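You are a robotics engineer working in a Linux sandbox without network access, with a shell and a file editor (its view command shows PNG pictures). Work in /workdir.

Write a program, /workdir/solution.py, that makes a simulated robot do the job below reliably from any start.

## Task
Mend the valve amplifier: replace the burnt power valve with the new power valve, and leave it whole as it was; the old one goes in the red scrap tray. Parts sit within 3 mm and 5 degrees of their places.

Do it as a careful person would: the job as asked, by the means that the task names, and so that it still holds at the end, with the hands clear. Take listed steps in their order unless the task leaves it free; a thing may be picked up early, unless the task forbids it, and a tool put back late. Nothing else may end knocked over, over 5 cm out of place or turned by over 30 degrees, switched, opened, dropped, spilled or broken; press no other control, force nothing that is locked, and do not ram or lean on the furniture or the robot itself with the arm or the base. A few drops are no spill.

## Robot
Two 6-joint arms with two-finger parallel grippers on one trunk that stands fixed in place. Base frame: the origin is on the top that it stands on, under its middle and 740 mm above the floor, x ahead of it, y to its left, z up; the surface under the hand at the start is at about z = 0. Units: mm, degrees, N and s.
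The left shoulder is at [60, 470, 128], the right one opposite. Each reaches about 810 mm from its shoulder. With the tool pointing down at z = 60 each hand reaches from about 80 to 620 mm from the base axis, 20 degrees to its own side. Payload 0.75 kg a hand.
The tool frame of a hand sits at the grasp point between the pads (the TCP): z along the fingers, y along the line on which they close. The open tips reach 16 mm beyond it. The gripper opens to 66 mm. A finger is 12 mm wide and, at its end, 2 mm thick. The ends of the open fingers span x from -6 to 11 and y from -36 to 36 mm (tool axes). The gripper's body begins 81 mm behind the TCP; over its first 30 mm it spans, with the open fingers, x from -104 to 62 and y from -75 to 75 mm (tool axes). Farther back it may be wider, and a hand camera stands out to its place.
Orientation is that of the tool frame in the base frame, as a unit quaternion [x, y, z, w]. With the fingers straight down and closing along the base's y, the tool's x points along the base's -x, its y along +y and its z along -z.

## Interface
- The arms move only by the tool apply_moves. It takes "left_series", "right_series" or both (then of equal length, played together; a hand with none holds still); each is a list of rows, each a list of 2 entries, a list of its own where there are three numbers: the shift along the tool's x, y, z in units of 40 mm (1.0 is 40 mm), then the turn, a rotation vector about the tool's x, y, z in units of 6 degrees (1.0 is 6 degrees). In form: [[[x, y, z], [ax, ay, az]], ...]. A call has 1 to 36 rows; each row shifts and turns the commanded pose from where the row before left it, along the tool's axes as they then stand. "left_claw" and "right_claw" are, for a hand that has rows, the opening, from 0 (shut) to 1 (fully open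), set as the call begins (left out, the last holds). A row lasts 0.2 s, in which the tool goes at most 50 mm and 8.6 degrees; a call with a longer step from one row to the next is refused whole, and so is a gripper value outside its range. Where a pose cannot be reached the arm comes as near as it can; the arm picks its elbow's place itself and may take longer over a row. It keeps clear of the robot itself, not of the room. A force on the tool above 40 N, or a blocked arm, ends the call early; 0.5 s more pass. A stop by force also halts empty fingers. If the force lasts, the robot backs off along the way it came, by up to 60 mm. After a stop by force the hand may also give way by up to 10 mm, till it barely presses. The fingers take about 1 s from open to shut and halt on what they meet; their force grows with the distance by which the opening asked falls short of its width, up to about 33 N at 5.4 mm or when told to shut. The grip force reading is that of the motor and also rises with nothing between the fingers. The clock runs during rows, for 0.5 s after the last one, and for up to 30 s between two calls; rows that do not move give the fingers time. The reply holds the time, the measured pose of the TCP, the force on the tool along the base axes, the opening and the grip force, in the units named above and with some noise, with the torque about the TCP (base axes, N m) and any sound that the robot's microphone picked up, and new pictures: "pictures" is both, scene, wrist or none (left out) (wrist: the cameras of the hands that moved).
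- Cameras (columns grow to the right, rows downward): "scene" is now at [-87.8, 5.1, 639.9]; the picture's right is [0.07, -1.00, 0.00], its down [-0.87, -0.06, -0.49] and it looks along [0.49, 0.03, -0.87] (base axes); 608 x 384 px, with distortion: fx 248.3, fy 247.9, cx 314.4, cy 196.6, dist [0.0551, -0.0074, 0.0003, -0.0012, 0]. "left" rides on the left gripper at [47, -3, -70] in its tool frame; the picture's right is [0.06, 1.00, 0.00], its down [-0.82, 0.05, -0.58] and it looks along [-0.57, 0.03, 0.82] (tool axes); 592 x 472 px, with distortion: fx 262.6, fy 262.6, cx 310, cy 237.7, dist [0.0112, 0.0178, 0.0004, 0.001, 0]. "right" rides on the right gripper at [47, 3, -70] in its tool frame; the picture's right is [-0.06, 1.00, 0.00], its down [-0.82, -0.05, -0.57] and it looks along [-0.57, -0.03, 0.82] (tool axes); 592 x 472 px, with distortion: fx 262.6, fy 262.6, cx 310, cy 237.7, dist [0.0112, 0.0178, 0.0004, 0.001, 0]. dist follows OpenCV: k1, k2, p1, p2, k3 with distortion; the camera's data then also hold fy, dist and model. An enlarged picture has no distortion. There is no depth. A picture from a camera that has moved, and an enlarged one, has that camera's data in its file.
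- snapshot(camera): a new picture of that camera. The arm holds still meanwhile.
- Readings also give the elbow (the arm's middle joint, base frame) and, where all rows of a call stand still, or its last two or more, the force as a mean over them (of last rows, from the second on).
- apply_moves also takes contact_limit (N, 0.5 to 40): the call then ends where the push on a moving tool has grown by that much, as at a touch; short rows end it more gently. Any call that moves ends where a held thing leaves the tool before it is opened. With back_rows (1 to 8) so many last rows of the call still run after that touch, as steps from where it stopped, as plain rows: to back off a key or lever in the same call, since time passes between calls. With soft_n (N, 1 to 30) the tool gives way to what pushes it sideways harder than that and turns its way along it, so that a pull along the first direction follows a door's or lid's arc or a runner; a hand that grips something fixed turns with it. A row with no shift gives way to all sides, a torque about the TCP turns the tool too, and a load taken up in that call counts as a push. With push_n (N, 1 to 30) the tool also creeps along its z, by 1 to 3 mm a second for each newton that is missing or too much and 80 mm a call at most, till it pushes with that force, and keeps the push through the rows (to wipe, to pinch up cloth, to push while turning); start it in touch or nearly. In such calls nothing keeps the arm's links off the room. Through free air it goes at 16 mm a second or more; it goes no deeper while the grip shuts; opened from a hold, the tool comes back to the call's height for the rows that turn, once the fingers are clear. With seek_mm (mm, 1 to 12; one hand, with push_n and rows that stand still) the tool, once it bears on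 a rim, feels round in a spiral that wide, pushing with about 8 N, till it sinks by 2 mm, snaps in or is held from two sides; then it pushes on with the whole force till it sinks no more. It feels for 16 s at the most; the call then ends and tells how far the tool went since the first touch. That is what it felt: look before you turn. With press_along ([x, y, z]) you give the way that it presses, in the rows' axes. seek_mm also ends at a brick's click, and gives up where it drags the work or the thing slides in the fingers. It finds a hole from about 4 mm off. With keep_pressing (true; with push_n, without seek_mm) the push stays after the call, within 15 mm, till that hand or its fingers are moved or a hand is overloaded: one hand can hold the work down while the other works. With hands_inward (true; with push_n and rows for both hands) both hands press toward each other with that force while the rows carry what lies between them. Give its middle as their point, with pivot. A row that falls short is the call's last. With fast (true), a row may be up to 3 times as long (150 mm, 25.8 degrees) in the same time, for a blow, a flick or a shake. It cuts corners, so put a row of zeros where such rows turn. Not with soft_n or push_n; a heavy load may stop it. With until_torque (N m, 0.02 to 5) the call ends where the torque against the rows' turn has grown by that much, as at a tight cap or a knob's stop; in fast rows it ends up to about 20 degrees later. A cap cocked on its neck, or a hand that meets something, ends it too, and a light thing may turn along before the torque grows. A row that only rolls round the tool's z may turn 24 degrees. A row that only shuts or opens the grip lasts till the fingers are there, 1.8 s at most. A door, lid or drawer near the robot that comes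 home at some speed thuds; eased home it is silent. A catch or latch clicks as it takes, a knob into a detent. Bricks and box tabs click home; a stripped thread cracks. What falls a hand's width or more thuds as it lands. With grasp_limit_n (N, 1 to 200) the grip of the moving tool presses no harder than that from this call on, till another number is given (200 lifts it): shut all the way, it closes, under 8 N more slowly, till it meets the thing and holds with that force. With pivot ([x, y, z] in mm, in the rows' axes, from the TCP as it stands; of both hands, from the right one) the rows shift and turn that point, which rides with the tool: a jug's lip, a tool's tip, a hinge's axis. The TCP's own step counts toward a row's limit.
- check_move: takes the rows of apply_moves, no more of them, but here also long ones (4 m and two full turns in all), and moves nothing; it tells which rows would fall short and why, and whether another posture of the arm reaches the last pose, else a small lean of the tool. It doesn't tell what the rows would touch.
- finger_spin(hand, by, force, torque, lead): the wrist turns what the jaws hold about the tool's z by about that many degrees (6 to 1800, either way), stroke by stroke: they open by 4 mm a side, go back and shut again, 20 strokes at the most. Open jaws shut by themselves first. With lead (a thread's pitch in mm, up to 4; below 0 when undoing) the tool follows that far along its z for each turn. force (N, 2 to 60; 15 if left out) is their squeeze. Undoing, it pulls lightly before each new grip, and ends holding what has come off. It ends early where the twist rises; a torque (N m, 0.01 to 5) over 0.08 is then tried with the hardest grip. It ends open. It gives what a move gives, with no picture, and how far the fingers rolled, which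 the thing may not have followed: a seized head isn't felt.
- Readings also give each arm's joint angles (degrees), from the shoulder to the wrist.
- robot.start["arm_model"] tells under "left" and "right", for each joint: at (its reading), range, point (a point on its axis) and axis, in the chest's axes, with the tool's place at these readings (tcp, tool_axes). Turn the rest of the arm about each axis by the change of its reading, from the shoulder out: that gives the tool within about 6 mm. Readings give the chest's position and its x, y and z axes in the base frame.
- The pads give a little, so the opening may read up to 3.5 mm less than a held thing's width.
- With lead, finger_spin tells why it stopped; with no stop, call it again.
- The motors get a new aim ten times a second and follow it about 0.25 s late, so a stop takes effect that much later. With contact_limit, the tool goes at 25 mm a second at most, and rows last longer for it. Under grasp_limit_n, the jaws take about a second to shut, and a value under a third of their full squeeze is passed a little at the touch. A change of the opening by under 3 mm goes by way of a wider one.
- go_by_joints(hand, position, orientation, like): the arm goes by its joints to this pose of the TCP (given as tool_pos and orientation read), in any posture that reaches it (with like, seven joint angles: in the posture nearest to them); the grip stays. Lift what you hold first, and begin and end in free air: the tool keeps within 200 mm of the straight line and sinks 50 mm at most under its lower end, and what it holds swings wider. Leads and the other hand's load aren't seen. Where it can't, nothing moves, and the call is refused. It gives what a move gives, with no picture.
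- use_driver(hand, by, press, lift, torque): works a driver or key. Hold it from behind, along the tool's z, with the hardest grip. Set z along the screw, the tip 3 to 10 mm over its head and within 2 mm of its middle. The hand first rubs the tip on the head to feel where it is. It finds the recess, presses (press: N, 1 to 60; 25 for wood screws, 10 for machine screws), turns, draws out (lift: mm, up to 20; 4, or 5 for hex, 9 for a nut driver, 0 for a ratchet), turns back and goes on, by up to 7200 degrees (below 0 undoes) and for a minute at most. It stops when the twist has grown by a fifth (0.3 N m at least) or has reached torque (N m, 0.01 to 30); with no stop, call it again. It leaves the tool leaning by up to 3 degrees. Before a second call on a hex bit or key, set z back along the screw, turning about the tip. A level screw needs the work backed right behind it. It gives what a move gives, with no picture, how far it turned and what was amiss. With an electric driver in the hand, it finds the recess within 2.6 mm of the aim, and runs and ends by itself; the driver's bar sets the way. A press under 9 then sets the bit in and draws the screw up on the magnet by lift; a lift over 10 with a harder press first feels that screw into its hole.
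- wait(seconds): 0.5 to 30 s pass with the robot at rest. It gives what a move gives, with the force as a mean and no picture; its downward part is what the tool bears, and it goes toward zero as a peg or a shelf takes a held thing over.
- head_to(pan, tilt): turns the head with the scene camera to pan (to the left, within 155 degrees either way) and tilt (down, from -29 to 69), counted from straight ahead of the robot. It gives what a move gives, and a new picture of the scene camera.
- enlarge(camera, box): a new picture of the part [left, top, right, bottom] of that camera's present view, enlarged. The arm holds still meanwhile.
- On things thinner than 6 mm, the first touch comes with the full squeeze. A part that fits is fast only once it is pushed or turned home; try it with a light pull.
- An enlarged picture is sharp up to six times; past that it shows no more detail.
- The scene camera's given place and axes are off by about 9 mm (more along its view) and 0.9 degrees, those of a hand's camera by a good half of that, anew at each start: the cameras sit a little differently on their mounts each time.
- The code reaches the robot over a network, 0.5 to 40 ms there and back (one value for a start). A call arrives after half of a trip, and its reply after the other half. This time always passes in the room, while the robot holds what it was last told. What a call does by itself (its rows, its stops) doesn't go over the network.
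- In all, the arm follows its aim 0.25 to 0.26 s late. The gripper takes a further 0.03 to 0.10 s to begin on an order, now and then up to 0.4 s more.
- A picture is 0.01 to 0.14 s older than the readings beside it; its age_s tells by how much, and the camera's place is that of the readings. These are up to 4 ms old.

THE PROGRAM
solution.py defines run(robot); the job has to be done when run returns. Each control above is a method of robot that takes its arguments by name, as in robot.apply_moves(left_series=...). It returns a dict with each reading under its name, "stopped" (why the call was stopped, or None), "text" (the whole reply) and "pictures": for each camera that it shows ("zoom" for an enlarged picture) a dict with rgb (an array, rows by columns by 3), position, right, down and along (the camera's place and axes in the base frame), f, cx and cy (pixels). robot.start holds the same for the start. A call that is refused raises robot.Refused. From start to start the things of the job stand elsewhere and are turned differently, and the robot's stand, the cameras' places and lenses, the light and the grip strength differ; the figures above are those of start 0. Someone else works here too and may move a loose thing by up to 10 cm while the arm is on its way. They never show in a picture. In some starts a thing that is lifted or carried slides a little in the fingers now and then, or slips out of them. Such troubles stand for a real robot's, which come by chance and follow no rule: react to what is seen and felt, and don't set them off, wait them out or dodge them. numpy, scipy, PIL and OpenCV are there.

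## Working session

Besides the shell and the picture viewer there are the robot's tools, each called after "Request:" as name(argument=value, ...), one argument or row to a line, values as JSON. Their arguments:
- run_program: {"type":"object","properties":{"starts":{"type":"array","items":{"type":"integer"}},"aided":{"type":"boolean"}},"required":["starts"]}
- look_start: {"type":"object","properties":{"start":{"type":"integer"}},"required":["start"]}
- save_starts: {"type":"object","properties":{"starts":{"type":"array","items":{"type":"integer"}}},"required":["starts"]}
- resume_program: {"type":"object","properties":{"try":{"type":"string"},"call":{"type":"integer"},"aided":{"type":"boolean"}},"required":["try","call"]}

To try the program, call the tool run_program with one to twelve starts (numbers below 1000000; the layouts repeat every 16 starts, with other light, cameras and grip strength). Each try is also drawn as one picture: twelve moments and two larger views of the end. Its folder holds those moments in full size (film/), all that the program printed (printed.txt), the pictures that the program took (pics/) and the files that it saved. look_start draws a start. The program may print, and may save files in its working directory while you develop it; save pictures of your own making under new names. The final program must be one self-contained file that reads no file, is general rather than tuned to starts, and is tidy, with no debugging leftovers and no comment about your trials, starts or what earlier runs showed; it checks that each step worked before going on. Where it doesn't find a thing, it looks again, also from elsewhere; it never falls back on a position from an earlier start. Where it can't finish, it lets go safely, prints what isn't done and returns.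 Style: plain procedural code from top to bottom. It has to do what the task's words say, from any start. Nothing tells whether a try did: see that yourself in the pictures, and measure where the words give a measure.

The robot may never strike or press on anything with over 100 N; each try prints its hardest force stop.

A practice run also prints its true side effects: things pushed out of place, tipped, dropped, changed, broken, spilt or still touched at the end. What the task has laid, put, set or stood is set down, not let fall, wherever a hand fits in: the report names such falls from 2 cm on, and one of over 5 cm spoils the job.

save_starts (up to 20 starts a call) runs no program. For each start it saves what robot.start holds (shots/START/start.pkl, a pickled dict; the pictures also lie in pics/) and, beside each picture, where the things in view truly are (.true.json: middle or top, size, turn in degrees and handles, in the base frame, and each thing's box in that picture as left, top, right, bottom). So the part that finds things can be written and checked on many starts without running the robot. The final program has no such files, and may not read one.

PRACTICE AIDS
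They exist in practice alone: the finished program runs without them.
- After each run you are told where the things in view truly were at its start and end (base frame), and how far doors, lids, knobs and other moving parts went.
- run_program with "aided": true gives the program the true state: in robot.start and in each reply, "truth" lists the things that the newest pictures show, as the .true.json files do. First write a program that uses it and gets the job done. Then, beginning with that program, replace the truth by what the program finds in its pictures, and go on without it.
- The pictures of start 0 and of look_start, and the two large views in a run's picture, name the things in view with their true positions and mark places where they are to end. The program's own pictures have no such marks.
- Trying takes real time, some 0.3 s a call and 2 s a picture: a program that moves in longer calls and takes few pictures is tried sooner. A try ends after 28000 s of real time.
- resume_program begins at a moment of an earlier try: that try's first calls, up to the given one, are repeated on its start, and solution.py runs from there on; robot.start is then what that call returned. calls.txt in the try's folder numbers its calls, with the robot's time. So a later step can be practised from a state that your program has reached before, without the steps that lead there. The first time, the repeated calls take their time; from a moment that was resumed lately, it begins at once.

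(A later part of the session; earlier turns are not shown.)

```bash
cd /workdir; python3 -c "
import json
for s in range(16):
    d=json.load(open(f'shots/{s}/pics/000_scene.true.json'))
    print(s)
    L = d if isinstance(d,list) else d.get('things',d)
    for t in L: print('   ',{k:v for k,v in t.items() if k!='box'})
"
```

```text
0
    {'name': 'grey valve amplifier', 'centre': [237.0, 24.0, 67.0], 'size': [300.0, 170.0, 134.0], 'yaw': -70.0, 'tilt': 0, 'foot_top_z': [0.0, 134.0]}
    {'name': 'red driver valve', 'centre': [174.0, 65.0, 90.0], 'size': [32.0, 32.0, 76.0], 'yaw': -70.0, 'tilt': 0, 'foot_top_z': [52.0, 128.0]}
    {'name': 'new power valve', 'centre': [211.0, -300.0, 46.0], 'size': [32.0, 32.0, 92.0], 'yaw': 166.0, 'tilt': 0, 'foot_top_z': [0.0, 92.0]}
    {'name': 'brown rectifier valve', 'centre': [216.0, -47.0, 94.0], 'size': [32.0, 32.0, 84.0], 'yaw': -70.0, 'tilt': 0, 'foot_top_z': [52.0, 136.0]}
    {'name': 'black valve cage', 'centre': [195.0, 9.0, 118.0], 'size': [190.0, 56.0, 112.0], 'yaw': -70.0, 'tilt': 0, 'foot_top_z': [62.0, 174.0]}
    {'name': 'burnt power valve', 'centre': [195.0, 9.0, 98.0], 'size': [32.0, 32.0, 92.0], 'yaw': -70.0, 'tilt': 0, 'foot_top_z': [52.0, 144.0]}
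    {'name': 'red scrap tray', 'top': [210.0, 296.0, 4.0], 'size': [140.0, 110.0], 'yaw': -90.0}
    {'name': 'wooden valve holder', 'centre': [178.0, -212.0, 12.0], 'size': [90.0, 80.0, 23.0], 'yaw': -97.0, 'tilt': 0, 'foot_top_z': [0.0, 23.0]}
    {'name': 'red scrap tray', 'centre': [210.0, 296.0, 15.0], 'size': [150.0, 120.0, 30.0], 'yaw': -90.0, 'tilt': 0, 'foot_top_z': [0.0, 30.0]}
1
    {'name': 'grey valve amplifier', 'centre': [237.0, -30.0, 67.0], 'size': [300.0, 170.0, 134.0], 'yaw': -71.0, 'tilt': 0, 'foot_top_z': [0.0, 134.0]}
    {'name': 'red driver valve', 'centre': [175.0, 12.0, 90.0], 'size': [32.0, 32.0, 76.0], 'yaw': -71.0, 'tilt': 0, 'foot_top_z': [52.0, 128.0]}
    {'name': 'new power valve', 'centre': [49.0, -248.0, 46.0], 'size': [32.0, 32.0, 92.0], 'yaw': -151.0, 'tilt': 0, 'foot_top_z': [0.0, 92.0]}
    {'name': 'brown rectifier valve', 'centre': [214.0, -102.0, 94.0], 'size': [32.0, 32.0, 84.0], 'yaw': -71.0, 'tilt': 0, 'foot_top_z': [52.0, 136.0]}
    {'name': 'black valve cage', 'centre': [194.0, -45.0, 118.0], 'size': [190.0, 56.0, 112.0], 'yaw': -71.0, 'tilt': 0, 'foot_top_z': [62.0, 174.0]}
    {'name': 'burnt power valve', 'centre': [194.0, -45.0, 98.0], 'size': [32.0, 32.0, 92.0], 'yaw': -71.0, 'tilt': 0, 'foot_top_z': [52.0, 144.0]}
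    {'name': 'red scrap tray', 'top': [129.0, 244.0, 4.0], 'size': [140.0, 110.0], 'yaw': -100.0}
    {'name': 'wooden valve holder', 'centre': [169.0, -290.0, 12.0], 'size': [90.0, 80.0, 23.0], 'yaw': -62.0, 'tilt': 0, 'foot_top_z': [0.0, 23.0]}
    {'name': 'red scrap tray', 'centre': [129.0, 244.0, 15.0], 'size': [150.0, 120.0, 30.0], 'yaw': -100.0, 'tilt': 0, 'foot_top_z': [0.0, 30.0]}
    {'name': 'red t-shirt', 'centre': [512.0, -423.0, 44.0], 'corners': [[447.0, -570.0, 7.0], [596.0, -523.0, 2.0], [575.0, -347.0, 61.0], [422.0, -352.0, 3.0]], 'top_z': 144.0, 'own_corners': [[418.0, -430.0, 3.0], [522.0, -404.0, 2.0], [431.0, -551.0, 12.0], [443.0, -363.0, 1.0]], 'lies_open': 0.12, 'neck': [622.0, -455.0, 5.0]}
2
    {'name': 'grey valve amplifier', 'centre': [238.0, -41.0, 67.0], 'size': [300.0, 170.0, 134.0], 'yaw': -90.0, 'tilt': 0, 'foot_top_z': [0.0, 134.0]}
    {'name': 'red driver valve', 'centre': [193.0, 19.0, 90.0], 'size': [32.0, 32.0, 76.0], 'yaw': -90.0, 'tilt': 0, 'foot_top_z': [52.0, 128.0]}
    {'name': 'new power valve', 'centre': [107.0, 38.0, 46.0], 'size': [32.0, 32.0, 92.0], 'yaw': 133.0, 'tilt': 0, 'foot_top_z': [0.0, 92.0]}
    {'name': 'brown rectifier valve', 'centre': [193.0, -101.0, 94.0], 'size': [32.0, 32.0, 84.0], 'yaw': -90.0, 'tilt': 0, 'foot_top_z': [52.0, 136.0]}
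    {'name': 'black valve cage', 'centre': [193.0, -41.0, 118.0], 'size': [190.0, 56.0, 112.0], 'yaw': -90.0, 'tilt': 0, 'foot_top_z': [62.0, 174.0]}
    {'name': 'burnt power valve', 'centre': [193.0, -41.0, 98.0], 'size': [32.0, 32.0, 92.0], 'yaw': -90.0, 'tilt': 0, 'foot_top_z': [52.0, 144.0]}
    {'name': 'red scrap tray', 'top': [70.0, 229.0, 4.0], 'size': [140.0, 110.0], 'yaw': -59.0}
    {'name': 'red scrap tray', 'centre': [70.0, 229.0, 15.0], 'size': [150.0, 120.0, 30.0], 'yaw': -59.0, 'tilt': 0, 'foot_top_z': [0.0, 30.0]}
    {'name': 'wooden valve holder', 'centre': [123.0, -308.0, 12.0], 'size': [90.0, 80.0, 23.0], 'yaw': -121.0, 'tilt': 0, 'foot_top_z': [0.0, 23.0]}
    {'name': 'blue polishing cloth', 'centre': [472.0, 388.0, 1.0], 'corners': [[339.0, 270.0, 1.0], [592.0, 262.0, 1.0], [596.0, 512.0, 1.0], [344.0, 519.0, 2.0]], 'top_z': 3.0, 'own_corners': [[344.0, 519.0, 2.0], [339.0, 270.0, 1.0], [592.0, 262.0, 1.0], [596.0, 512.0, 1.0]], 'lies_open': 1.0}
3
    {'name': 'grey valve amplifier', 'centre': [207.0, -16.0, 67.0], 'size': [300.0, 170.0, 134.0], 'yaw': -81.0, 'tilt': 0, 'foot_top_z': [0.0, 134.0]}
    {'name': 'red driver valve', 'centre': [153.0, 37.0, 90.0], 'size': [32.0, 32.0, 76.0], 'yaw': -81.0, 'tilt': 0, 'foot_top_z': [52.0, 128.0]}
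    {'name': 'new power valve', 'centre': [257.0, -341.0, 46.0], 'size': [32.0, 32.0, 92.0], 'yaw': -107.0, 'tilt': 0, 'foot_top_z': [0.0, 92.0]}
    {'name': 'brown rectifier valve', 'centre': [171.0, -82.0, 94.0], 'size': [32.0, 32.0, 84.0], 'yaw': -81.0, 'tilt': 0, 'foot_top_z': [52.0, 136.0]}
    {'name': 'black valve cage', 'centre': [162.0, -23.0, 118.0], 'size': [190.0, 56.0, 112.0], 'yaw': -81.0, 'tilt': 0, 'foot_top_z': [62.0, 174.0]}
    {'name': 'burnt power valve', 'centre': [162.0, -23.0, 98.0], 'size': [32.0, 32.0, 92.0], 'yaw': -81.0, 'tilt': 0, 'foot_top_z': [52.0, 144.0]}
    {'name': 'red scrap tray', 'top': [166.0, 254.0, 4.0], 'size': [140.0, 110.0], 'yaw': -111.0}
    {'name': 'wooden valve holder', 'centre': [153.0, -258.0, 12.0], 'size': [90.0, 80.0, 23.0], 'yaw': -90.0, 'tilt': 0, 'foot_top_z': [0.0, 23.0]}
    {'name': 'red scrap tray', 'centre': [166.0, 254.0, 15.0], 'size': [150.0, 120.0, 30.0], 'yaw': -111.0, 'tilt': 0, 'foot_top_z': [0.0, 30.0]}
    {'name': 'red t-shirt', 'centre': [512.0, -423.0, 44.0], 'corners': [[447.0, -570.0, 7.0], [596.0, -523.0, 2.0], [575.0, -347.0, 61.0], [422.0, -352.0, 3.0]], 'top_z': 144.0, 'own_corners': [[418.0, -430.0, 3.0], [522.0, -404.0, 2.0], [431.0, -551.0, 12.0], [443.0, -363.0, 1.0]], 'lies_open': 0.12, 'neck': [622.0, -455.0, 5.0]}
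    {'name': 'blue polishing cloth', 'centre': [472.0, 438.0, 1.0], 'corners': [[339.0, 320.0, 1.0], [592.0, 312.0, 1.0], [596.0, 562.0, 1.0], [344.0, 569.0, 2.0]], 'top_z': 3.0, 'own_corners': [[344.0, 569.0, 2.0], [339.0, 320.0, 1.0], [592.0, 312.0, 1.0], [596.0, 562.0, 1.0]], 'lies_open': 1.0}
4
    {'name': 'grey valve amplifier', 'centre': [208.0, -29.0, 67.0], 'size': [300.0, 170.0, 134.0], 'yaw': -79.0, 'tilt': 0, 'foot_top_z': [0.0, 134.0]}
    {'name': 'red driver valve', 'centre': [152.0, 21.0, 90.0], 'size': [32.0, 32.0, 76.0], 'yaw': -79.0, 'tilt': 0, 'foot_top_z': [52.0, 128.0]}
    {'name': 'new power valve', 'centre': [15.0, -295.0, 46.0], 'size': [32.0, 32.0, 92.0], 'yaw': -86.0, 'tilt': 0, 'foot_top_z': [0.0, 92.0]}
    {'name': 'brown rectifier valve', 'centre': [175.0, -97.0, 94.0], 'size': [32.0, 32.0, 84.0], 'yaw': -79.0, 'tilt': 0, 'foot_top_z': [52.0, 136.0]}
    {'name': 'black valve cage', 'centre': [164.0, -38.0, 118.0], 'size': [190.0, 56.0, 112.0], 'yaw': -79.0, 'tilt': 0, 'foot_top_z': [62.0, 174.0]}
    {'name': 'burnt power valve', 'centre': [164.0, -38.0, 98.0], 'size': [32.0, 32.0, 92.0], 'yaw': -79.0, 'tilt': 0, 'foot_top_z': [52.0, 144.0]}
    {'name': 'red scrap tray', 'top': [161.0, 247.0, 4.0], 'size': [140.0, 110.0], 'yaw': -60.0}
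    {'name': 'wooden valve holder', 'centre': [185.0, -280.0, 12.0], 'size': [90.0, 80.0, 23.0], 'yaw': -75.0, 'tilt': 0, 'foot_top_z': [0.0, 23.0]}
    {'name': 'red scrap tray', 'centre': [161.0, 247.0, 15.0], 'size': [150.0, 120.0, 30.0], 'yaw': -60.0, 'tilt': 0, 'foot_top_z': [0.0, 30.0]}
    {'name': 'red t-shirt', 'centre': [512.0, -423.0, 44.0], 'corners': [[447.0, -570.0, 7.0], [596.0, -523.0, 2.0], [575.0, -347.0, 61.0], [422.0, -352.0, 3.0]], 'top_z': 144.0, 'own_corners': [[418.0, -430.0, 3.0], [522.0, -404.0, 2.0], [431.0, -551.0, 12.0], [443.0, -363.0, 1.0]], 'lies_open': 0.12, 'neck': [622.0, -455.0, 5.0]}
5
    {'name': 'grey valve amplifier', 'centre': [166.0, -5.0, 67.0], 'size': [300.0, 170.0, 134.0], 'yaw': -91.0, 'tilt': 0, 'foot_top_z': [0.0, 134.0]}
    {'name': 'red driver valve', 'centre': [122.0, 55.0, 90.0], 'size': [32.0, 32.0, 76.0], 'yaw': -91.0, 'tilt': 0, 'foot_top_z': [52.0, 128.0]}
    {'name': 'new power valve', 'centre': [201.0, -281.0, 46.0], 'size': [32.0, 32.0, 92.0], 'yaw': -38.0, 'tilt': 0, 'foot_top_z': [0.0, 92.0]}
    {'name': 'brown rectifier valve', 'centre': [120.0, -65.0, 94.0], 'size': [32.0, 32.0, 84.0], 'yaw': -91.0, 'tilt': 0, 'foot_top_z': [52.0, 136.0]}
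    {'name': 'black valve cage', 'centre': [121.0, -5.0, 118.0], 'size': [190.0, 56.0, 112.0], 'yaw': -91.0, 'tilt': 0, 'foot_top_z': [62.0, 174.0]}
    {'name': 'burnt power valve', 'centre': [121.0, -5.0, 98.0], 'size': [32.0, 32.0, 92.0], 'yaw': -91.0, 'tilt': 0, 'foot_top_z': [52.0, 144.0]}
    {'name': 'red scrap tray', 'top': [83.0, 259.0, 4.0], 'size': [140.0, 110.0], 'yaw': -102.0}
    {'name': 'wooden valve holder', 'centre': [108.0, -268.0, 12.0], 'size': [90.0, 80.0, 23.0], 'yaw': -118.0, 'tilt': 0, 'foot_top_z': [0.0, 23.0]}
    {'name': 'red scrap tray', 'centre': [83.0, 259.0, 15.0], 'size': [150.0, 120.0, 30.0], 'yaw': -102.0, 'tilt': 0, 'foot_top_z': [0.0, 30.0]}
    {'name': 'red t-shirt', 'centre': [512.0, -423.0, 44.0], 'corners': [[447.0, -570.0, 7.0], [596.0, -523.0, 2.0], [575.0, -347.0, 61.0], [422.0, -352.0, 3.0]], 'top_z': 144.0, 'own_corners': [[418.0, -430.0, 3.0], [522.0, -404.0, 2.0], [431.0, -551.0, 12.0], [443.0, -363.0, 1.0]], 'lies_open': 0.12, 'neck': [622.0, -455.0, 5.0]}
    {'name': 'blue polishing cloth', 'centre': [472.0, 438.0, 1.0], 'corners': [[339.0, 320.0, 1.0], [592.0, 312.0, 1.0], [596.0, 562.0, 1.0], [344.0, 569.0, 2.0]], 'top_z': 3.0, 'own_corners': [[344.0, 569.0, 2.0], [339.0, 320.0, 1.0], [592.0, 312.0, 1.0], [596.0, 562.0, 1.0]], 'lies_open': 1.0}
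6
    {'name': 'grey valve amplifier', 'centre': [206.0, -16.0, 67.0], 'size': [300.0, 170.0, 134.0], 'yaw': -96.0, 'tilt': 0, 'foot_top_z': [0.0, 134.0]}
    {'name': 'red driver valve', 'centre': [168.0, 49.0, 90.0], 'size': [32.0, 32.0, 76.0], 'yaw': -96.0, 'tilt': 0, 'foot_top_z': [52.0, 128.0]}
    {'name': 'new power valve', 'centre': [35.0, -203.0, 46.0], 'size': [32.0, 32.0, 92.0], 'yaw': 125.0, 'tilt': 0, 'foot_top_z': [0.0, 92.0]}
    {'name': 'brown rectifier valve', 'centre': [155.0, -71.0, 94.0], 'size': [32.0, 32.0, 84.0], 'yaw': -96.0, 'tilt': 0, 'foot_top_z': [52.0, 136.0]}
    {'name': 'black valve cage', 'centre': [161.0, -11.0, 118.0], 'size': [190.0, 56.0, 112.0], 'yaw': -96.0, 'tilt': 0, 'foot_top_z': [62.0, 174.0]}
    {'name': 'burnt power valve', 'centre': [161.0, -11.0, 98.0], 'size': [32.0, 32.0, 92.0], 'yaw': -96.0, 'tilt': 0, 'foot_top_z': [52.0, 144.0]}
    {'name': 'red scrap tray', 'top': [121.0, 245.0, 4.0], 'size': [140.0, 110.0], 'yaw': -96.0}
    {'name': 'red scrap tray', 'centre': [121.0, 245.0, 15.0], 'size': [150.0, 120.0, 30.0], 'yaw': -96.0, 'tilt': 0, 'foot_top_z': [0.0, 30.0]}
    {'name': 'wooden valve holder', 'centre': [127.0, -269.0, 12.0], 'size': [90.0, 80.0, 23.0], 'yaw': -76.0, 'tilt': 0, 'foot_top_z': [0.0, 23.0]}
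    {'name': 'red t-shirt', 'centre': [512.0, -423.0, 44.0], 'corners': [[447.0, -570.0, 7.0], [596.0, -523.0, 2.0], [575.0, -347.0, 61.0], [422.0, -352.0, 3.0]], 'top_z': 144.0, 'own_corners': [[418.0, -430.0, 3.0], [522.0, -404.0, 2.0], [431.0, -551.0, 12.0], [443.0, -363.0, 1.0]], 'lies_open': 0.12, 'neck': [622.0, -455.0, 5.0]}
    {'name': 'blue polishing cloth', 'centre': [472.0, 438.0, 1.0], 'corners': [[339.0, 320.0, 1.0], [592.0, 312.0, 1.0], [596.0, 562.0, 1.0], [344.0, 569.0, 2.0]], 'top_z': 3.0, 'own_corners': [[344.0, 569.0, 2.0], [339.0, 320.0, 1.0], [592.0, 312.0, 1.0], [596.0, 562.0, 1.0]], 'lies_open': 1.0}
7
    {'name': 'grey valve amplifier', 'centre': [256.0, -116.0, 67.0], 'size': [300.0, 170.0, 134.0], 'yaw': -98.0, 'tilt': 0, 'foot_top_z': [0.0, 134.0]}
    {'name': 'red driver valve', 'centre': [220.0, -50.0, 90.0], 'size': [32.0, 32.0, 76.0], 'yaw': -98.0, 'tilt': 0, 'foot_top_z': [52.0, 128.0]}
    {'name': 'new power valve', 'centre': [262.0, -434.0, 46.0], 'size': [32.0, 32.0, 92.0], 'yaw': -31.0, 'tilt': 0, 'foot_top_z': [0.0, 92.0]}
    {'name': 'brown rectifier valve', 'centre': [203.0, -169.0, 94.0], 'size': [32.0, 32.0, 84.0], 'yaw': -98.0, 'tilt': 0, 'foot_top_z': [52.0, 136.0]}
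    {'name': 'black valve cage', 'centre': [211.0, -110.0, 118.0], 'size': [190.0, 56.0, 112.0], 'yaw': -98.0, 'tilt': 0, 'foot_top_z': [62.0, 174.0]}
    {'name': 'burnt power valve', 'centre': [211.0, -110.0, 98.0], 'size': [32.0, 32.0, 92.0], 'yaw': -98.0, 'tilt': 0, 'foot_top_z': [52.0, 144.0]}
    {'name': 'red scrap tray', 'top': [120.0, 151.0, 4.0], 'size': [140.0, 110.0], 'yaw': -82.0}
    {'name': 'red t-shirt', 'centre': [512.0, -523.0, 44.0], 'corners': [[447.0, -670.0, 7.0], [596.0, -623.0, 2.0], [575.0, -447.0, 61.0], [422.0, -452.0, 3.0]], 'top_z': 144.0, 'own_corners': [[418.0, -530.0, 3.0], [522.0, -504.0, 2.0], [431.0, -651.0, 12.0], [443.0, -463.0, 1.0]], 'lies_open': 0.12, 'neck': [622.0, -555.0, 5.0]}
    {'name': 'blue polishing cloth', 'centre': [472.0, 338.0, 1.0], 'corners': [[339.0, 220.0, 1.0], [592.0, 212.0, 1.0], [596.0, 462.0, 1.0], [344.0, 469.0, 2.0]], 'top_z': 3.0, 'own_corners': [[344.0, 469.0, 2.0], [339.0, 220.0, 1.0], [592.0, 212.0, 1.0], [596.0, 462.0, 1.0]], 'lies_open': 1.0}
    {'name': 'wooden valve holder', 'centre': [181.0, -364.0, 12.0], 'size': [90.0, 80.0, 23.0], 'yaw': -91.0, 'tilt': 0, 'foot_top_z': [0.0, 23.0]}
8
    {'name': 'grey valve amplifier', 'centre': [264.0, -23.0, 67.0], 'size': [300.0, 170.0, 134.0], 'yaw': -71.0, 'tilt': 0, 'foot_top_z': [0.0, 134.0]}
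    {'name': 'red driver valve', 'centre': [202.0, 19.0, 90.0], 'size': [32.0, 32.0, 76.0], 'yaw': -71.0, 'tilt': 0, 'foot_top_z': [52.0, 128.0]}
    {'name': 'new power valve', 'centre': [190.0, -319.0, 46.0], 'size': [32.0, 32.0, 92.0], 'yaw': 6.0, 'tilt': 0, 'foot_top_z': [0.0, 92.0]}
    {'name': 'brown rectifier valve', 'centre': [241.0, -94.0, 94.0], 'size': [32.0, 32.0, 84.0], 'yaw': -71.0, 'tilt': 0, 'foot_top_z': [52.0, 136.0]}
    {'name': 'black valve cage', 'centre': [222.0, -38.0, 118.0], 'size': [190.0, 56.0, 112.0], 'yaw': -71.0, 'tilt': 0, 'foot_top_z': [62.0, 174.0]}
    {'name': 'burnt power valve', 'centre': [222.0, -38.0, 98.0], 'size': [32.0, 32.0, 92.0], 'yaw': -71.0, 'tilt': 0, 'foot_top_z': [52.0, 144.0]}
    {'name': 'red scrap tray', 'top': [69.0, 250.0, 4.0], 'size': [140.0, 110.0], 'yaw': -78.0}
    {'name': 'wooden valve holder', 'centre': [120.0, -265.0, 12.0], 'size': [90.0, 80.0, 23.0], 'yaw': -88.0, 'tilt': 0, 'foot_top_z': [0.0, 23.0]}
    {'name': 'red scrap tray', 'centre': [69.0, 250.0, 15.0], 'size': [150.0, 120.0, 30.0], 'yaw': -78.0, 'tilt': 0, 'foot_top_z': [0.0, 30.0]}
9
    {'name': 'grey valve amplifier', 'centre': [236.0, -8.0, 67.0], 'size': [300.0, 170.0, 134.0], 'yaw': -86.0, 'tilt': 0, 'foot_top_z': [0.0, 134.0]}
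    {'name': 'red driver valve', 'centre': [187.0, 49.0, 90.0], 'size': [32.0, 32.0, 76.0], 'yaw': -86.0, 'tilt': 0, 'foot_top_z': [52.0, 128.0]}
    {'name': 'new power valve', 'centre': [285.0, -231.0, 46.0], 'size': [32.0, 32.0, 92.0], 'yaw': -45.0, 'tilt': 0, 'foot_top_z': [0.0, 92.0]}
    {'name': 'brown rectifier valve', 'centre': [196.0, -71.0, 94.0], 'size': [32.0, 32.0, 84.0], 'yaw': -86.0, 'tilt': 0, 'foot_top_z': [52.0, 136.0]}
    {'name': 'black valve cage', 'centre': [191.0, -11.0, 118.0], 'size': [190.0, 56.0, 112.0], 'yaw': -86.0, 'tilt': 0, 'foot_top_z': [62.0, 174.0]}
    {'name': 'burnt power valve', 'centre': [191.0, -11.0, 98.0], 'size': [32.0, 32.0, 92.0], 'yaw': -86.0, 'tilt': 0, 'foot_top_z': [52.0, 144.0]}
    {'name': 'red scrap tray', 'top': [65.0, 282.0, 4.0], 'size': [140.0, 110.0], 'yaw': -108.0}
    {'name': 'red t-shirt', 'centre': [512.0, -422.0, 44.0], 'corners': [[447.0, -570.0, 7.0], [596.0, -523.0, 2.0], [575.0, -347.0, 61.0], [422.0, -351.0, 3.0]], 'top_z': 144.0, 'own_corners': [[418.0, -430.0, 3.0], [522.0, -404.0, 2.0], [431.0, -551.0, 12.0], [443.0, -363.0, 1.0]], 'lies_open': 0.12, 'neck': [622.0, -454.0, 5.0]}
    {'name': 'red scrap tray', 'centre': [65.0, 282.0, 15.0], 'size': [150.0, 120.0, 30.0], 'yaw': -108.0, 'tilt': 0, 'foot_top_z': [0.0, 30.0]}
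10
    {'name': 'grey valve amplifier', 'centre': [255.0, -69.0, 67.0], 'size': [300.0, 170.0, 134.0], 'yaw': -167.0, 'tilt': 0, 'foot_top_z': [0.0, 134.0]}
    {'name': 'red driver valve', 'centre': [303.0, -12.0, 90.0], 'size': [32.0, 32.0, 76.0], 'yaw': -167.0, 'tilt': 0, 'foot_top_z': [52.0, 128.0]}
    {'name': 'new power valve', 'centre': [194.0, -315.0, 46.0], 'size': [32.0, 32.0, 92.0], 'yaw': -157.0, 'tilt': 0, 'foot_top_z': [0.0, 92.0]}
    {'name': 'brown rectifier valve', 'centre': [186.0, -39.0, 94.0], 'size': [32.0, 32.0, 84.0], 'yaw': -167.0, 'tilt': 0, 'foot_top_z': [52.0, 136.0]}
    {'name': 'black valve cage', 'centre': [245.0, -26.0, 118.0], 'size': [190.0, 56.0, 112.0], 'yaw': -167.0, 'tilt': 0, 'foot_top_z': [62.0, 174.0]}
    {'name': 'burnt power valve', 'centre': [245.0, -26.0, 98.0], 'size': [32.0, 32.0, 92.0], 'yaw': -167.0, 'tilt': 0, 'foot_top_z': [52.0, 144.0]}
    {'name': 'red scrap tray', 'top': [127.0, 244.0, 4.0], 'size': [140.0, 110.0], 'yaw': -101.0}
    {'name': 'wooden valve holder', 'centre': [116.0, -278.0, 12.0], 'size': [90.0, 80.0, 23.0], 'yaw': -84.0, 'tilt': 0, 'foot_top_z': [0.0, 23.0]}
    {'name': 'red scrap tray', 'centre': [127.0, 244.0, 15.0], 'size': [150.0, 120.0, 30.0], 'yaw': -101.0, 'tilt': 0, 'foot_top_z': [0.0, 30.0]}
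    {'name': 'red t-shirt', 'centre': [512.0, -423.0, 44.0], 'corners': [[447.0, -570.0, 7.0], [596.0, -523.0, 2.0], [575.0, -347.0, 61.0], [422.0, -352.0, 3.0]], 'top_z': 144.0, 'own_corners': [[418.0, -430.0, 3.0], [522.0, -404.0, 2.0], [431.0, -551.0, 12.0], [443.0, -363.0, 1.0]], 'lies_open': 0.12, 'neck': [622.0, -455.0, 5.0]}
11
    {'name': 'grey valve amplifier', 'centre': [281.0, -34.0, 67.0], 'size': [300.0, 170.0, 134.0], 'yaw': -122.0, 'tilt': 0, 'foot_top_z': [0.0, 134.0]}
    {'name': 'red driver valve', 'centre': [275.0, 40.0, 90.0], 'size': [32.0, 32.0, 76.0], 'yaw': -122.0, 'tilt': 0, 'foot_top_z': [52.0, 128.0]}
    {'name': 'new power valve', 'centre': [239.0, -337.0, 46.0], 'size': [32.0, 32.0, 92.0], 'yaw': -36.0, 'tilt': 0, 'foot_top_z': [0.0, 92.0]}
    {'name': 'brown rectifier valve', 'centre': [211.0, -61.0, 94.0], 'size': [32.0, 32.0, 84.0], 'yaw': -122.0, 'tilt': 0, 'foot_top_z': [52.0, 136.0]}
    {'name': 'black valve cage', 'centre': [243.0, -11.0, 118.0], 'size': [190.0, 56.0, 112.0], 'yaw': -122.0, 'tilt': 0, 'foot_top_z': [62.0, 174.0]}
    {'name': 'burnt power valve', 'centre': [243.0, -11.0, 98.0], 'size': [32.0, 32.0, 92.0], 'yaw': -122.0, 'tilt': 0, 'foot_top_z': [52.0, 144.0]}
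    {'name': 'red scrap tray', 'top': [67.0, 283.0, 4.0], 'size': [140.0, 110.0], 'yaw': -72.0}
    {'name': 'red t-shirt', 'centre': [512.0, -422.0, 44.0], 'corners': [[447.0, -570.0, 7.0], [596.0, -523.0, 2.0], [575.0, -347.0, 61.0], [422.0, -351.0, 3.0]], 'top_z': 144.0, 'own_corners': [[418.0, -430.0, 3.0], [522.0, -404.0, 2.0], [431.0, -551.0, 12.0], [443.0, -363.0, 1.0]], 'lies_open': 0.12, 'neck': [622.0, -454.0, 5.0]}
    {'name': 'wooden valve holder', 'centre': [89.0, -273.0, 12.0], 'size': [90.0, 80.0, 23.0], 'yaw': -89.0, 'tilt': 0, 'foot_top_z': [0.0, 23.0]}
    {'name': 'red scrap tray', 'centre': [67.0, 283.0, 15.0], 'size': [150.0, 120.0, 30.0], 'yaw': -72.0, 'tilt': 0, 'foot_top_z': [0.0, 30.0]}
12
    {'name': 'grey valve amplifier', 'centre': [255.0, 8.0, 67.0], 'size': [300.0, 170.0, 134.0], 'yaw': -90.0, 'tilt': 0, 'foot_top_z': [0.0, 134.0]}
    {'name': 'red driver valve', 'centre': [210.0, 68.0, 90.0], 'size': [32.0, 32.0, 76.0], 'yaw': -90.0, 'tilt': 0, 'foot_top_z': [52.0, 128.0]}
    {'name': 'new power valve', 'centre': [97.0, -190.0, 46.0], 'size': [32.0, 32.0, 92.0], 'yaw': -144.0, 'tilt': 0, 'foot_top_z': [0.0, 92.0]}
    {'name': 'brown rectifier valve', 'centre': [210.0, -52.0, 94.0], 'size': [32.0, 32.0, 84.0], 'yaw': -90.0, 'tilt': 0, 'foot_top_z': [52.0, 136.0]}
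    {'name': 'black valve cage', 'centre': [210.0, 8.0, 118.0], 'size': [190.0, 56.0, 112.0], 'yaw': -90.0, 'tilt': 0, 'foot_top_z': [62.0, 174.0]}
    {'name': 'burnt power valve', 'centre': [210.0, 8.0, 98.0], 'size': [32.0, 32.0, 92.0], 'yaw': -90.0, 'tilt': 0, 'foot_top_z': [52.0, 144.0]}
    {'name': 'red scrap tray', 'top': [71.0, 244.0, 4.0], 'size': [140.0, 110.0], 'yaw': -72.0}
    {'name': 'wooden valve holder', 'centre': [166.0, -301.0, 12.0], 'size': [90.0, 80.0, 23.0], 'yaw': -66.0, 'tilt': 0, 'foot_top_z': [0.0, 23.0]}
    {'name': 'red scrap tray', 'centre': [71.0, 244.0, 15.0], 'size': [150.0, 120.0, 30.0], 'yaw': -72.0, 'tilt': 0, 'foot_top_z': [0.0, 30.0]}
    {'name': 'red t-shirt', 'centre': [512.0, -423.0, 44.0], 'corners': [[447.0, -570.0, 7.0], [596.0, -523.0, 2.0], [575.0, -347.0, 61.0], [422.0, -352.0, 3.0]], 'top_z': 144.0, 'own_corners': [[418.0, -430.0, 3.0], [522.0, -404.0, 2.0], [431.0, -551.0, 12.0], [443.0, -363.0, 1.0]], 'lies_open': 0.12, 'neck': [622.0, -455.0, 5.0]}
    {'name': 'blue polishing cloth', 'centre': [472.0, 438.0, 1.0], 'corners': [[339.0, 320.0, 1.0], [592.0, 312.0, 1.0], [596.0, 562.0, 1.0], [344.0, 569.0, 2.0]], 'top_z': 3.0, 'own_corners': [[344.0, 569.0, 2.0], [339.0, 320.0, 1.0], [592.0, 312.0, 1.0], [596.0, 562.0, 1.0]], 'lies_open': 1.0}
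13
    {'name': 'grey valve amplifier', 'centre': [273.0, -19.0, 67.0], 'size': [300.0, 170.0, 134.0], 'yaw': -112.0, 'tilt': 0, 'foot_top_z': [0.0, 134.0]}
    {'name': 'red driver valve', 'centre': [255.0, 54.0, 90.0], 'size': [32.0, 32.0, 76.0], 'yaw': -112.0, 'tilt': 0, 'foot_top_z': [52.0, 128.0]}
    {'name': 'new power valve', 'centre': [33.0, -83.0, 46.0], 'size': [32.0, 32.0, 92.0], 'yaw': -165.0, 'tilt': 0, 'foot_top_z': [0.0, 92.0]}
    {'name': 'brown rectifier valve', 'centre': [209.0, -57.0, 94.0], 'size': [32.0, 32.0, 84.0], 'yaw': -112.0, 'tilt': 0, 'foot_top_z': [52.0, 136.0]}
    {'name': 'black valve cage', 'centre': [232.0, -2.0, 118.0], 'size': [190.0, 56.0, 112.0], 'yaw': -112.0, 'tilt': 0, 'foot_top_z': [62.0, 174.0]}
    {'name': 'burnt power valve', 'centre': [232.0, -2.0, 98.0], 'size': [32.0, 32.0, 92.0], 'yaw': -112.0, 'tilt': 0, 'foot_top_z': [52.0, 144.0]}
    {'name': 'red scrap tray', 'top': [167.0, 257.0, 4.0], 'size': [140.0, 110.0], 'yaw': -90.0}
    {'name': 'red t-shirt', 'centre': [512.0, -422.0, 44.0], 'corners': [[447.0, -570.0, 7.0], [596.0, -523.0, 2.0], [575.0, -347.0, 61.0], [422.0, -351.0, 3.0]], 'top_z': 144.0, 'own_corners': [[418.0, -430.0, 3.0], [522.0, -404.0, 2.0], [431.0, -551.0, 12.0], [443.0, -363.0, 1.0]], 'lies_open': 0.12, 'neck': [622.0, -454.0, 5.0]}
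    {'name': 'red scrap tray', 'centre': [167.0, 257.0, 15.0], 'size': [150.0, 120.0, 30.0], 'yaw': -90.0, 'tilt': 0, 'foot_top_z': [0.0, 30.0]}
    {'name': 'wooden valve holder', 'centre': [159.0, -289.0, 12.0], 'size': [90.0, 80.0, 23.0], 'yaw': -81.0, 'tilt': 0, 'foot_top_z': [0.0, 23.0]}
14
    {'name': 'grey valve amplifier', 'centre': [225.0, -24.0, 67.0], 'size': [300.0, 170.0, 134.0], 'yaw': -124.0, 'tilt': 0, 'foot_top_z': [0.0, 134.0]}
    {'name': 'red driver valve', 'centre': [221.0, 51.0, 90.0], 'size': [32.0, 32.0, 76.0], 'yaw': -124.0, 'tilt': 0, 'foot_top_z': [52.0, 128.0]}
    {'name': 'new power valve', 'centre': [33.0, -255.0, 15.0], 'size': [32.0, 32.0, 92.0], 'yaw': -95.0, 'tilt': 92, 'foot_top_z': [-8.0, 39.0]}
    {'name': 'brown rectifier valve', 'centre': [154.0, -48.0, 94.0], 'size': [32.0, 32.0, 84.0], 'yaw': -124.0, 'tilt': 0, 'foot_top_z': [52.0, 136.0]}
    {'name': 'black valve cage', 'centre': [187.0, 2.0, 118.0], 'size': [190.0, 56.0, 112.0], 'yaw': -124.0, 'tilt': 0, 'foot_top_z': [62.0, 174.0]}
    {'name': 'burnt power valve', 'centre': [187.0, 2.0, 98.0], 'size': [32.0, 32.0, 92.0], 'yaw': -124.0, 'tilt': 0, 'foot_top_z': [52.0, 144.0]}
    {'name': 'red scrap tray', 'top': [201.0, 259.0, 4.0], 'size': [140.0, 110.0], 'yaw': -89.0}
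    {'name': 'wooden valve holder', 'centre': [146.0, -260.0, 12.0], 'size': [90.0, 80.0, 23.0], 'yaw': -85.0, 'tilt': 0, 'foot_top_z': [0.0, 23.0]}
    {'name': 'red scrap tray', 'centre': [201.0, 259.0, 15.0], 'size': [150.0, 120.0, 30.0], 'yaw': -89.0, 'tilt': 0, 'foot_top_z': [0.0, 30.0]}
15
    {'name': 'grey valve amplifier', 'centre': [277.0, -22.0, 67.0], 'size': [300.0, 170.0, 134.0], 'yaw': -120.0, 'tilt': 0, 'foot_top_z': [0.0, 134.0]}
    {'name': 'red driver valve', 'centre': [267.0, 53.0, 90.0], 'size': [32.0, 32.0, 76.0], 'yaw': -120.0, 'tilt': 0, 'foot_top_z': [52.0, 128.0]}
    {'name': 'new power valve', 'centre': [240.0, -234.0, 46.0], 'size': [32.0, 32.0, 92.0], 'yaw': -11.0, 'tilt': 0, 'foot_top_z': [0.0, 92.0]}
    {'name': 'brown rectifier valve', 'centre': [208.0, -51.0, 94.0], 'size': [32.0, 32.0, 84.0], 'yaw': -120.0, 'tilt': 0, 'foot_top_z': [52.0, 136.0]}
    {'name': 'black valve cage', 'centre': [237.0, 1.0, 118.0], 'size': [190.0, 56.0, 112.0], 'yaw': -120.0, 'tilt': 0, 'foot_top_z': [62.0, 174.0]}
    {'name': 'burnt power valve', 'centre': [237.0, 1.0, 98.0], 'size': [32.0, 32.0, 92.0], 'yaw': -120.0, 'tilt': 0, 'foot_top_z': [52.0, 144.0]}
    {'name': 'red scrap tray', 'top': [133.0, 259.0, 4.0], 'size': [140.0, 110.0], 'yaw': -92.0}
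    {'name': 'red scrap tray', 'centre': [133.0, 259.0, 15.0], 'size': [150.0, 120.0, 30.0], 'yaw': -92.0, 'tilt': 0, 'foot_top_z': [0.0, 30.0]}
    {'name': 'wooden valve holder', 'centre': [126.0, -267.0, 12.0], 'size': [90.0, 80.0, 23.0], 'yaw': -84.0, 'tilt': 0, 'foot_top_z': [0.0, 23.0]}
```

```bash
cd /workdir; mkdir -p v; python3 -c "
import pickle, numpy as np, cv2
for g in range(4):
    ims=[]
    for s in range(4*g,4*g+4):
        d=pickle.load(open(f'shots/{s}/start.pkl','rb'))
        im=d['pictures']['scene']['rgb'][90:340,130:510]
        im=cv2.resize(im,None,fx=2.5,fy=2.5,interpolation=cv2.INTER_CUBIC).copy()
        cv2.putText(im,str(s),(10,30),0,1,(255,255,0),2)
        ims.append(im)
        print(s,d['head pan, tilt'],d['pictures']['scene']['position'],d['pictures']['scene']['f'],d['pictures']['right']['f'],d['left_tool_pos'],d['right_tool_pos'],d['chest position'])
    m=np.vstack([np.hstack(ims[:2]),np.hstack(ims[2:])])
    cv2.imwrite(f'v/g{g}.png',m[:,:,::-1])
"
```

```text
0 [4.0, 60.5] [-87.8   5.1 639.9] 248.3 262.6 [258.2, 131.2, 323.2] [267.8, -109.0, 323.1] [0.0, -0.0, 127.9]
1 [-6.6, 62.8] [-91.3  -7.9 637. ] 312.5 262.6 [277.4, 84.6, 322.8] [285.4, -209.5, 324.4] [0.2, 0.1, 127.9]
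2 [6.3, 65.5] [-95.1   7.2 633.8] 256.0 262.6 [323.0, 145.0, 256.3] [271.2, -96.5, 281.9] [0.2, -0.1, 128.0]
3 [7.9, 63.6] [-92.5   9.4 636.1] 285.4 262.6 [330.4, 125.1, 255.6] [300.0, -187.3, 256.9] [0.0, -0.0, 128.0]
4 [-8.1, 62.9] [-91.6  -9.7 636.9] 261.0 262.6 [286.2, 38.2, 254.7] [300.0, -187.1, 257.0] [0.1, 0.2, 128.0]
5 [-1.6, 67.3] [-97.3  -1.7 631.7] 264.9 262.6 [333.8, 116.0, 255.3] [306.9, -176.7, 297.4] [-0.0, 0.0, 127.9]
6 [23.0, 60.9] [-93.9  28.1 639.3] 233.4 262.6 [318.1, 153.1, 256.4] [309.0, -171.8, 301.1] [-0.2, 0.1, 128.0]
7 [-13.1, 59.2] [-87.8 -16.8 641.5] 271.4 262.6 [397.1, 470.7, 297.8] [350.0, -486.8, 304.5] [0.1, 0.1, 127.9]
8 [1.3, 63.3] [-91.4   1.6 636.5] 259.8 262.6 [275.4, 89.1, 323.2] [256.8, -133.6, 344.0] [-0.0, -0.0, 128.1]
9 [23.3, 56.8] [-89.1  30.5 644.7] 253.2 262.6 [258.2, 130.9, 299.4] [396.4, -471.9, 293.1] [0.1, -0.1, 128.0]
10 [-5.0, 55.1] [-81.1  -6.9 647. ] 283.8 262.6 [346.9, 66.5, 254.9] [281.3, -215.1, 315.6] [-0.0, 0.1, 127.9]
11 [-1.3, 67.5] [-97.7  -1.4 631.6] 239.5 262.6 [280.0, 75.5, 325.0] [300.2, -471.2, 326.2] [0.2, -0.1, 127.8]
12 [-2.4, 68.8] [-99.5  -2.4 630.3] 307.6 262.6 [313.4, 164.4, 290.4] [338.8, -96.1, 255.8] [0.0, 0.1, 128.0]
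13 [3.3, 68.8] [-99.6   3.5 630.2] 265.7 262.6 [252.4, 142.0, 346.4] [300.1, -469.7, 323.9] [-0.1, 0.0, 128.0]
14 [-6.8, 62.2] [-90.4  -8.3 637.8] 246.3 262.6 [275.6, 87.2, 323.0] [261.9, -120.4, 323.2] [-0.1, -0.1, 128.0]
15 [10.3, 60.2] [-88.4  13.1 640.2] 284.0 262.6 [273.7, 95.7, 323.1] [273.9, -91.8, 322.7] [-0.1, 0.1, 128.1]
```

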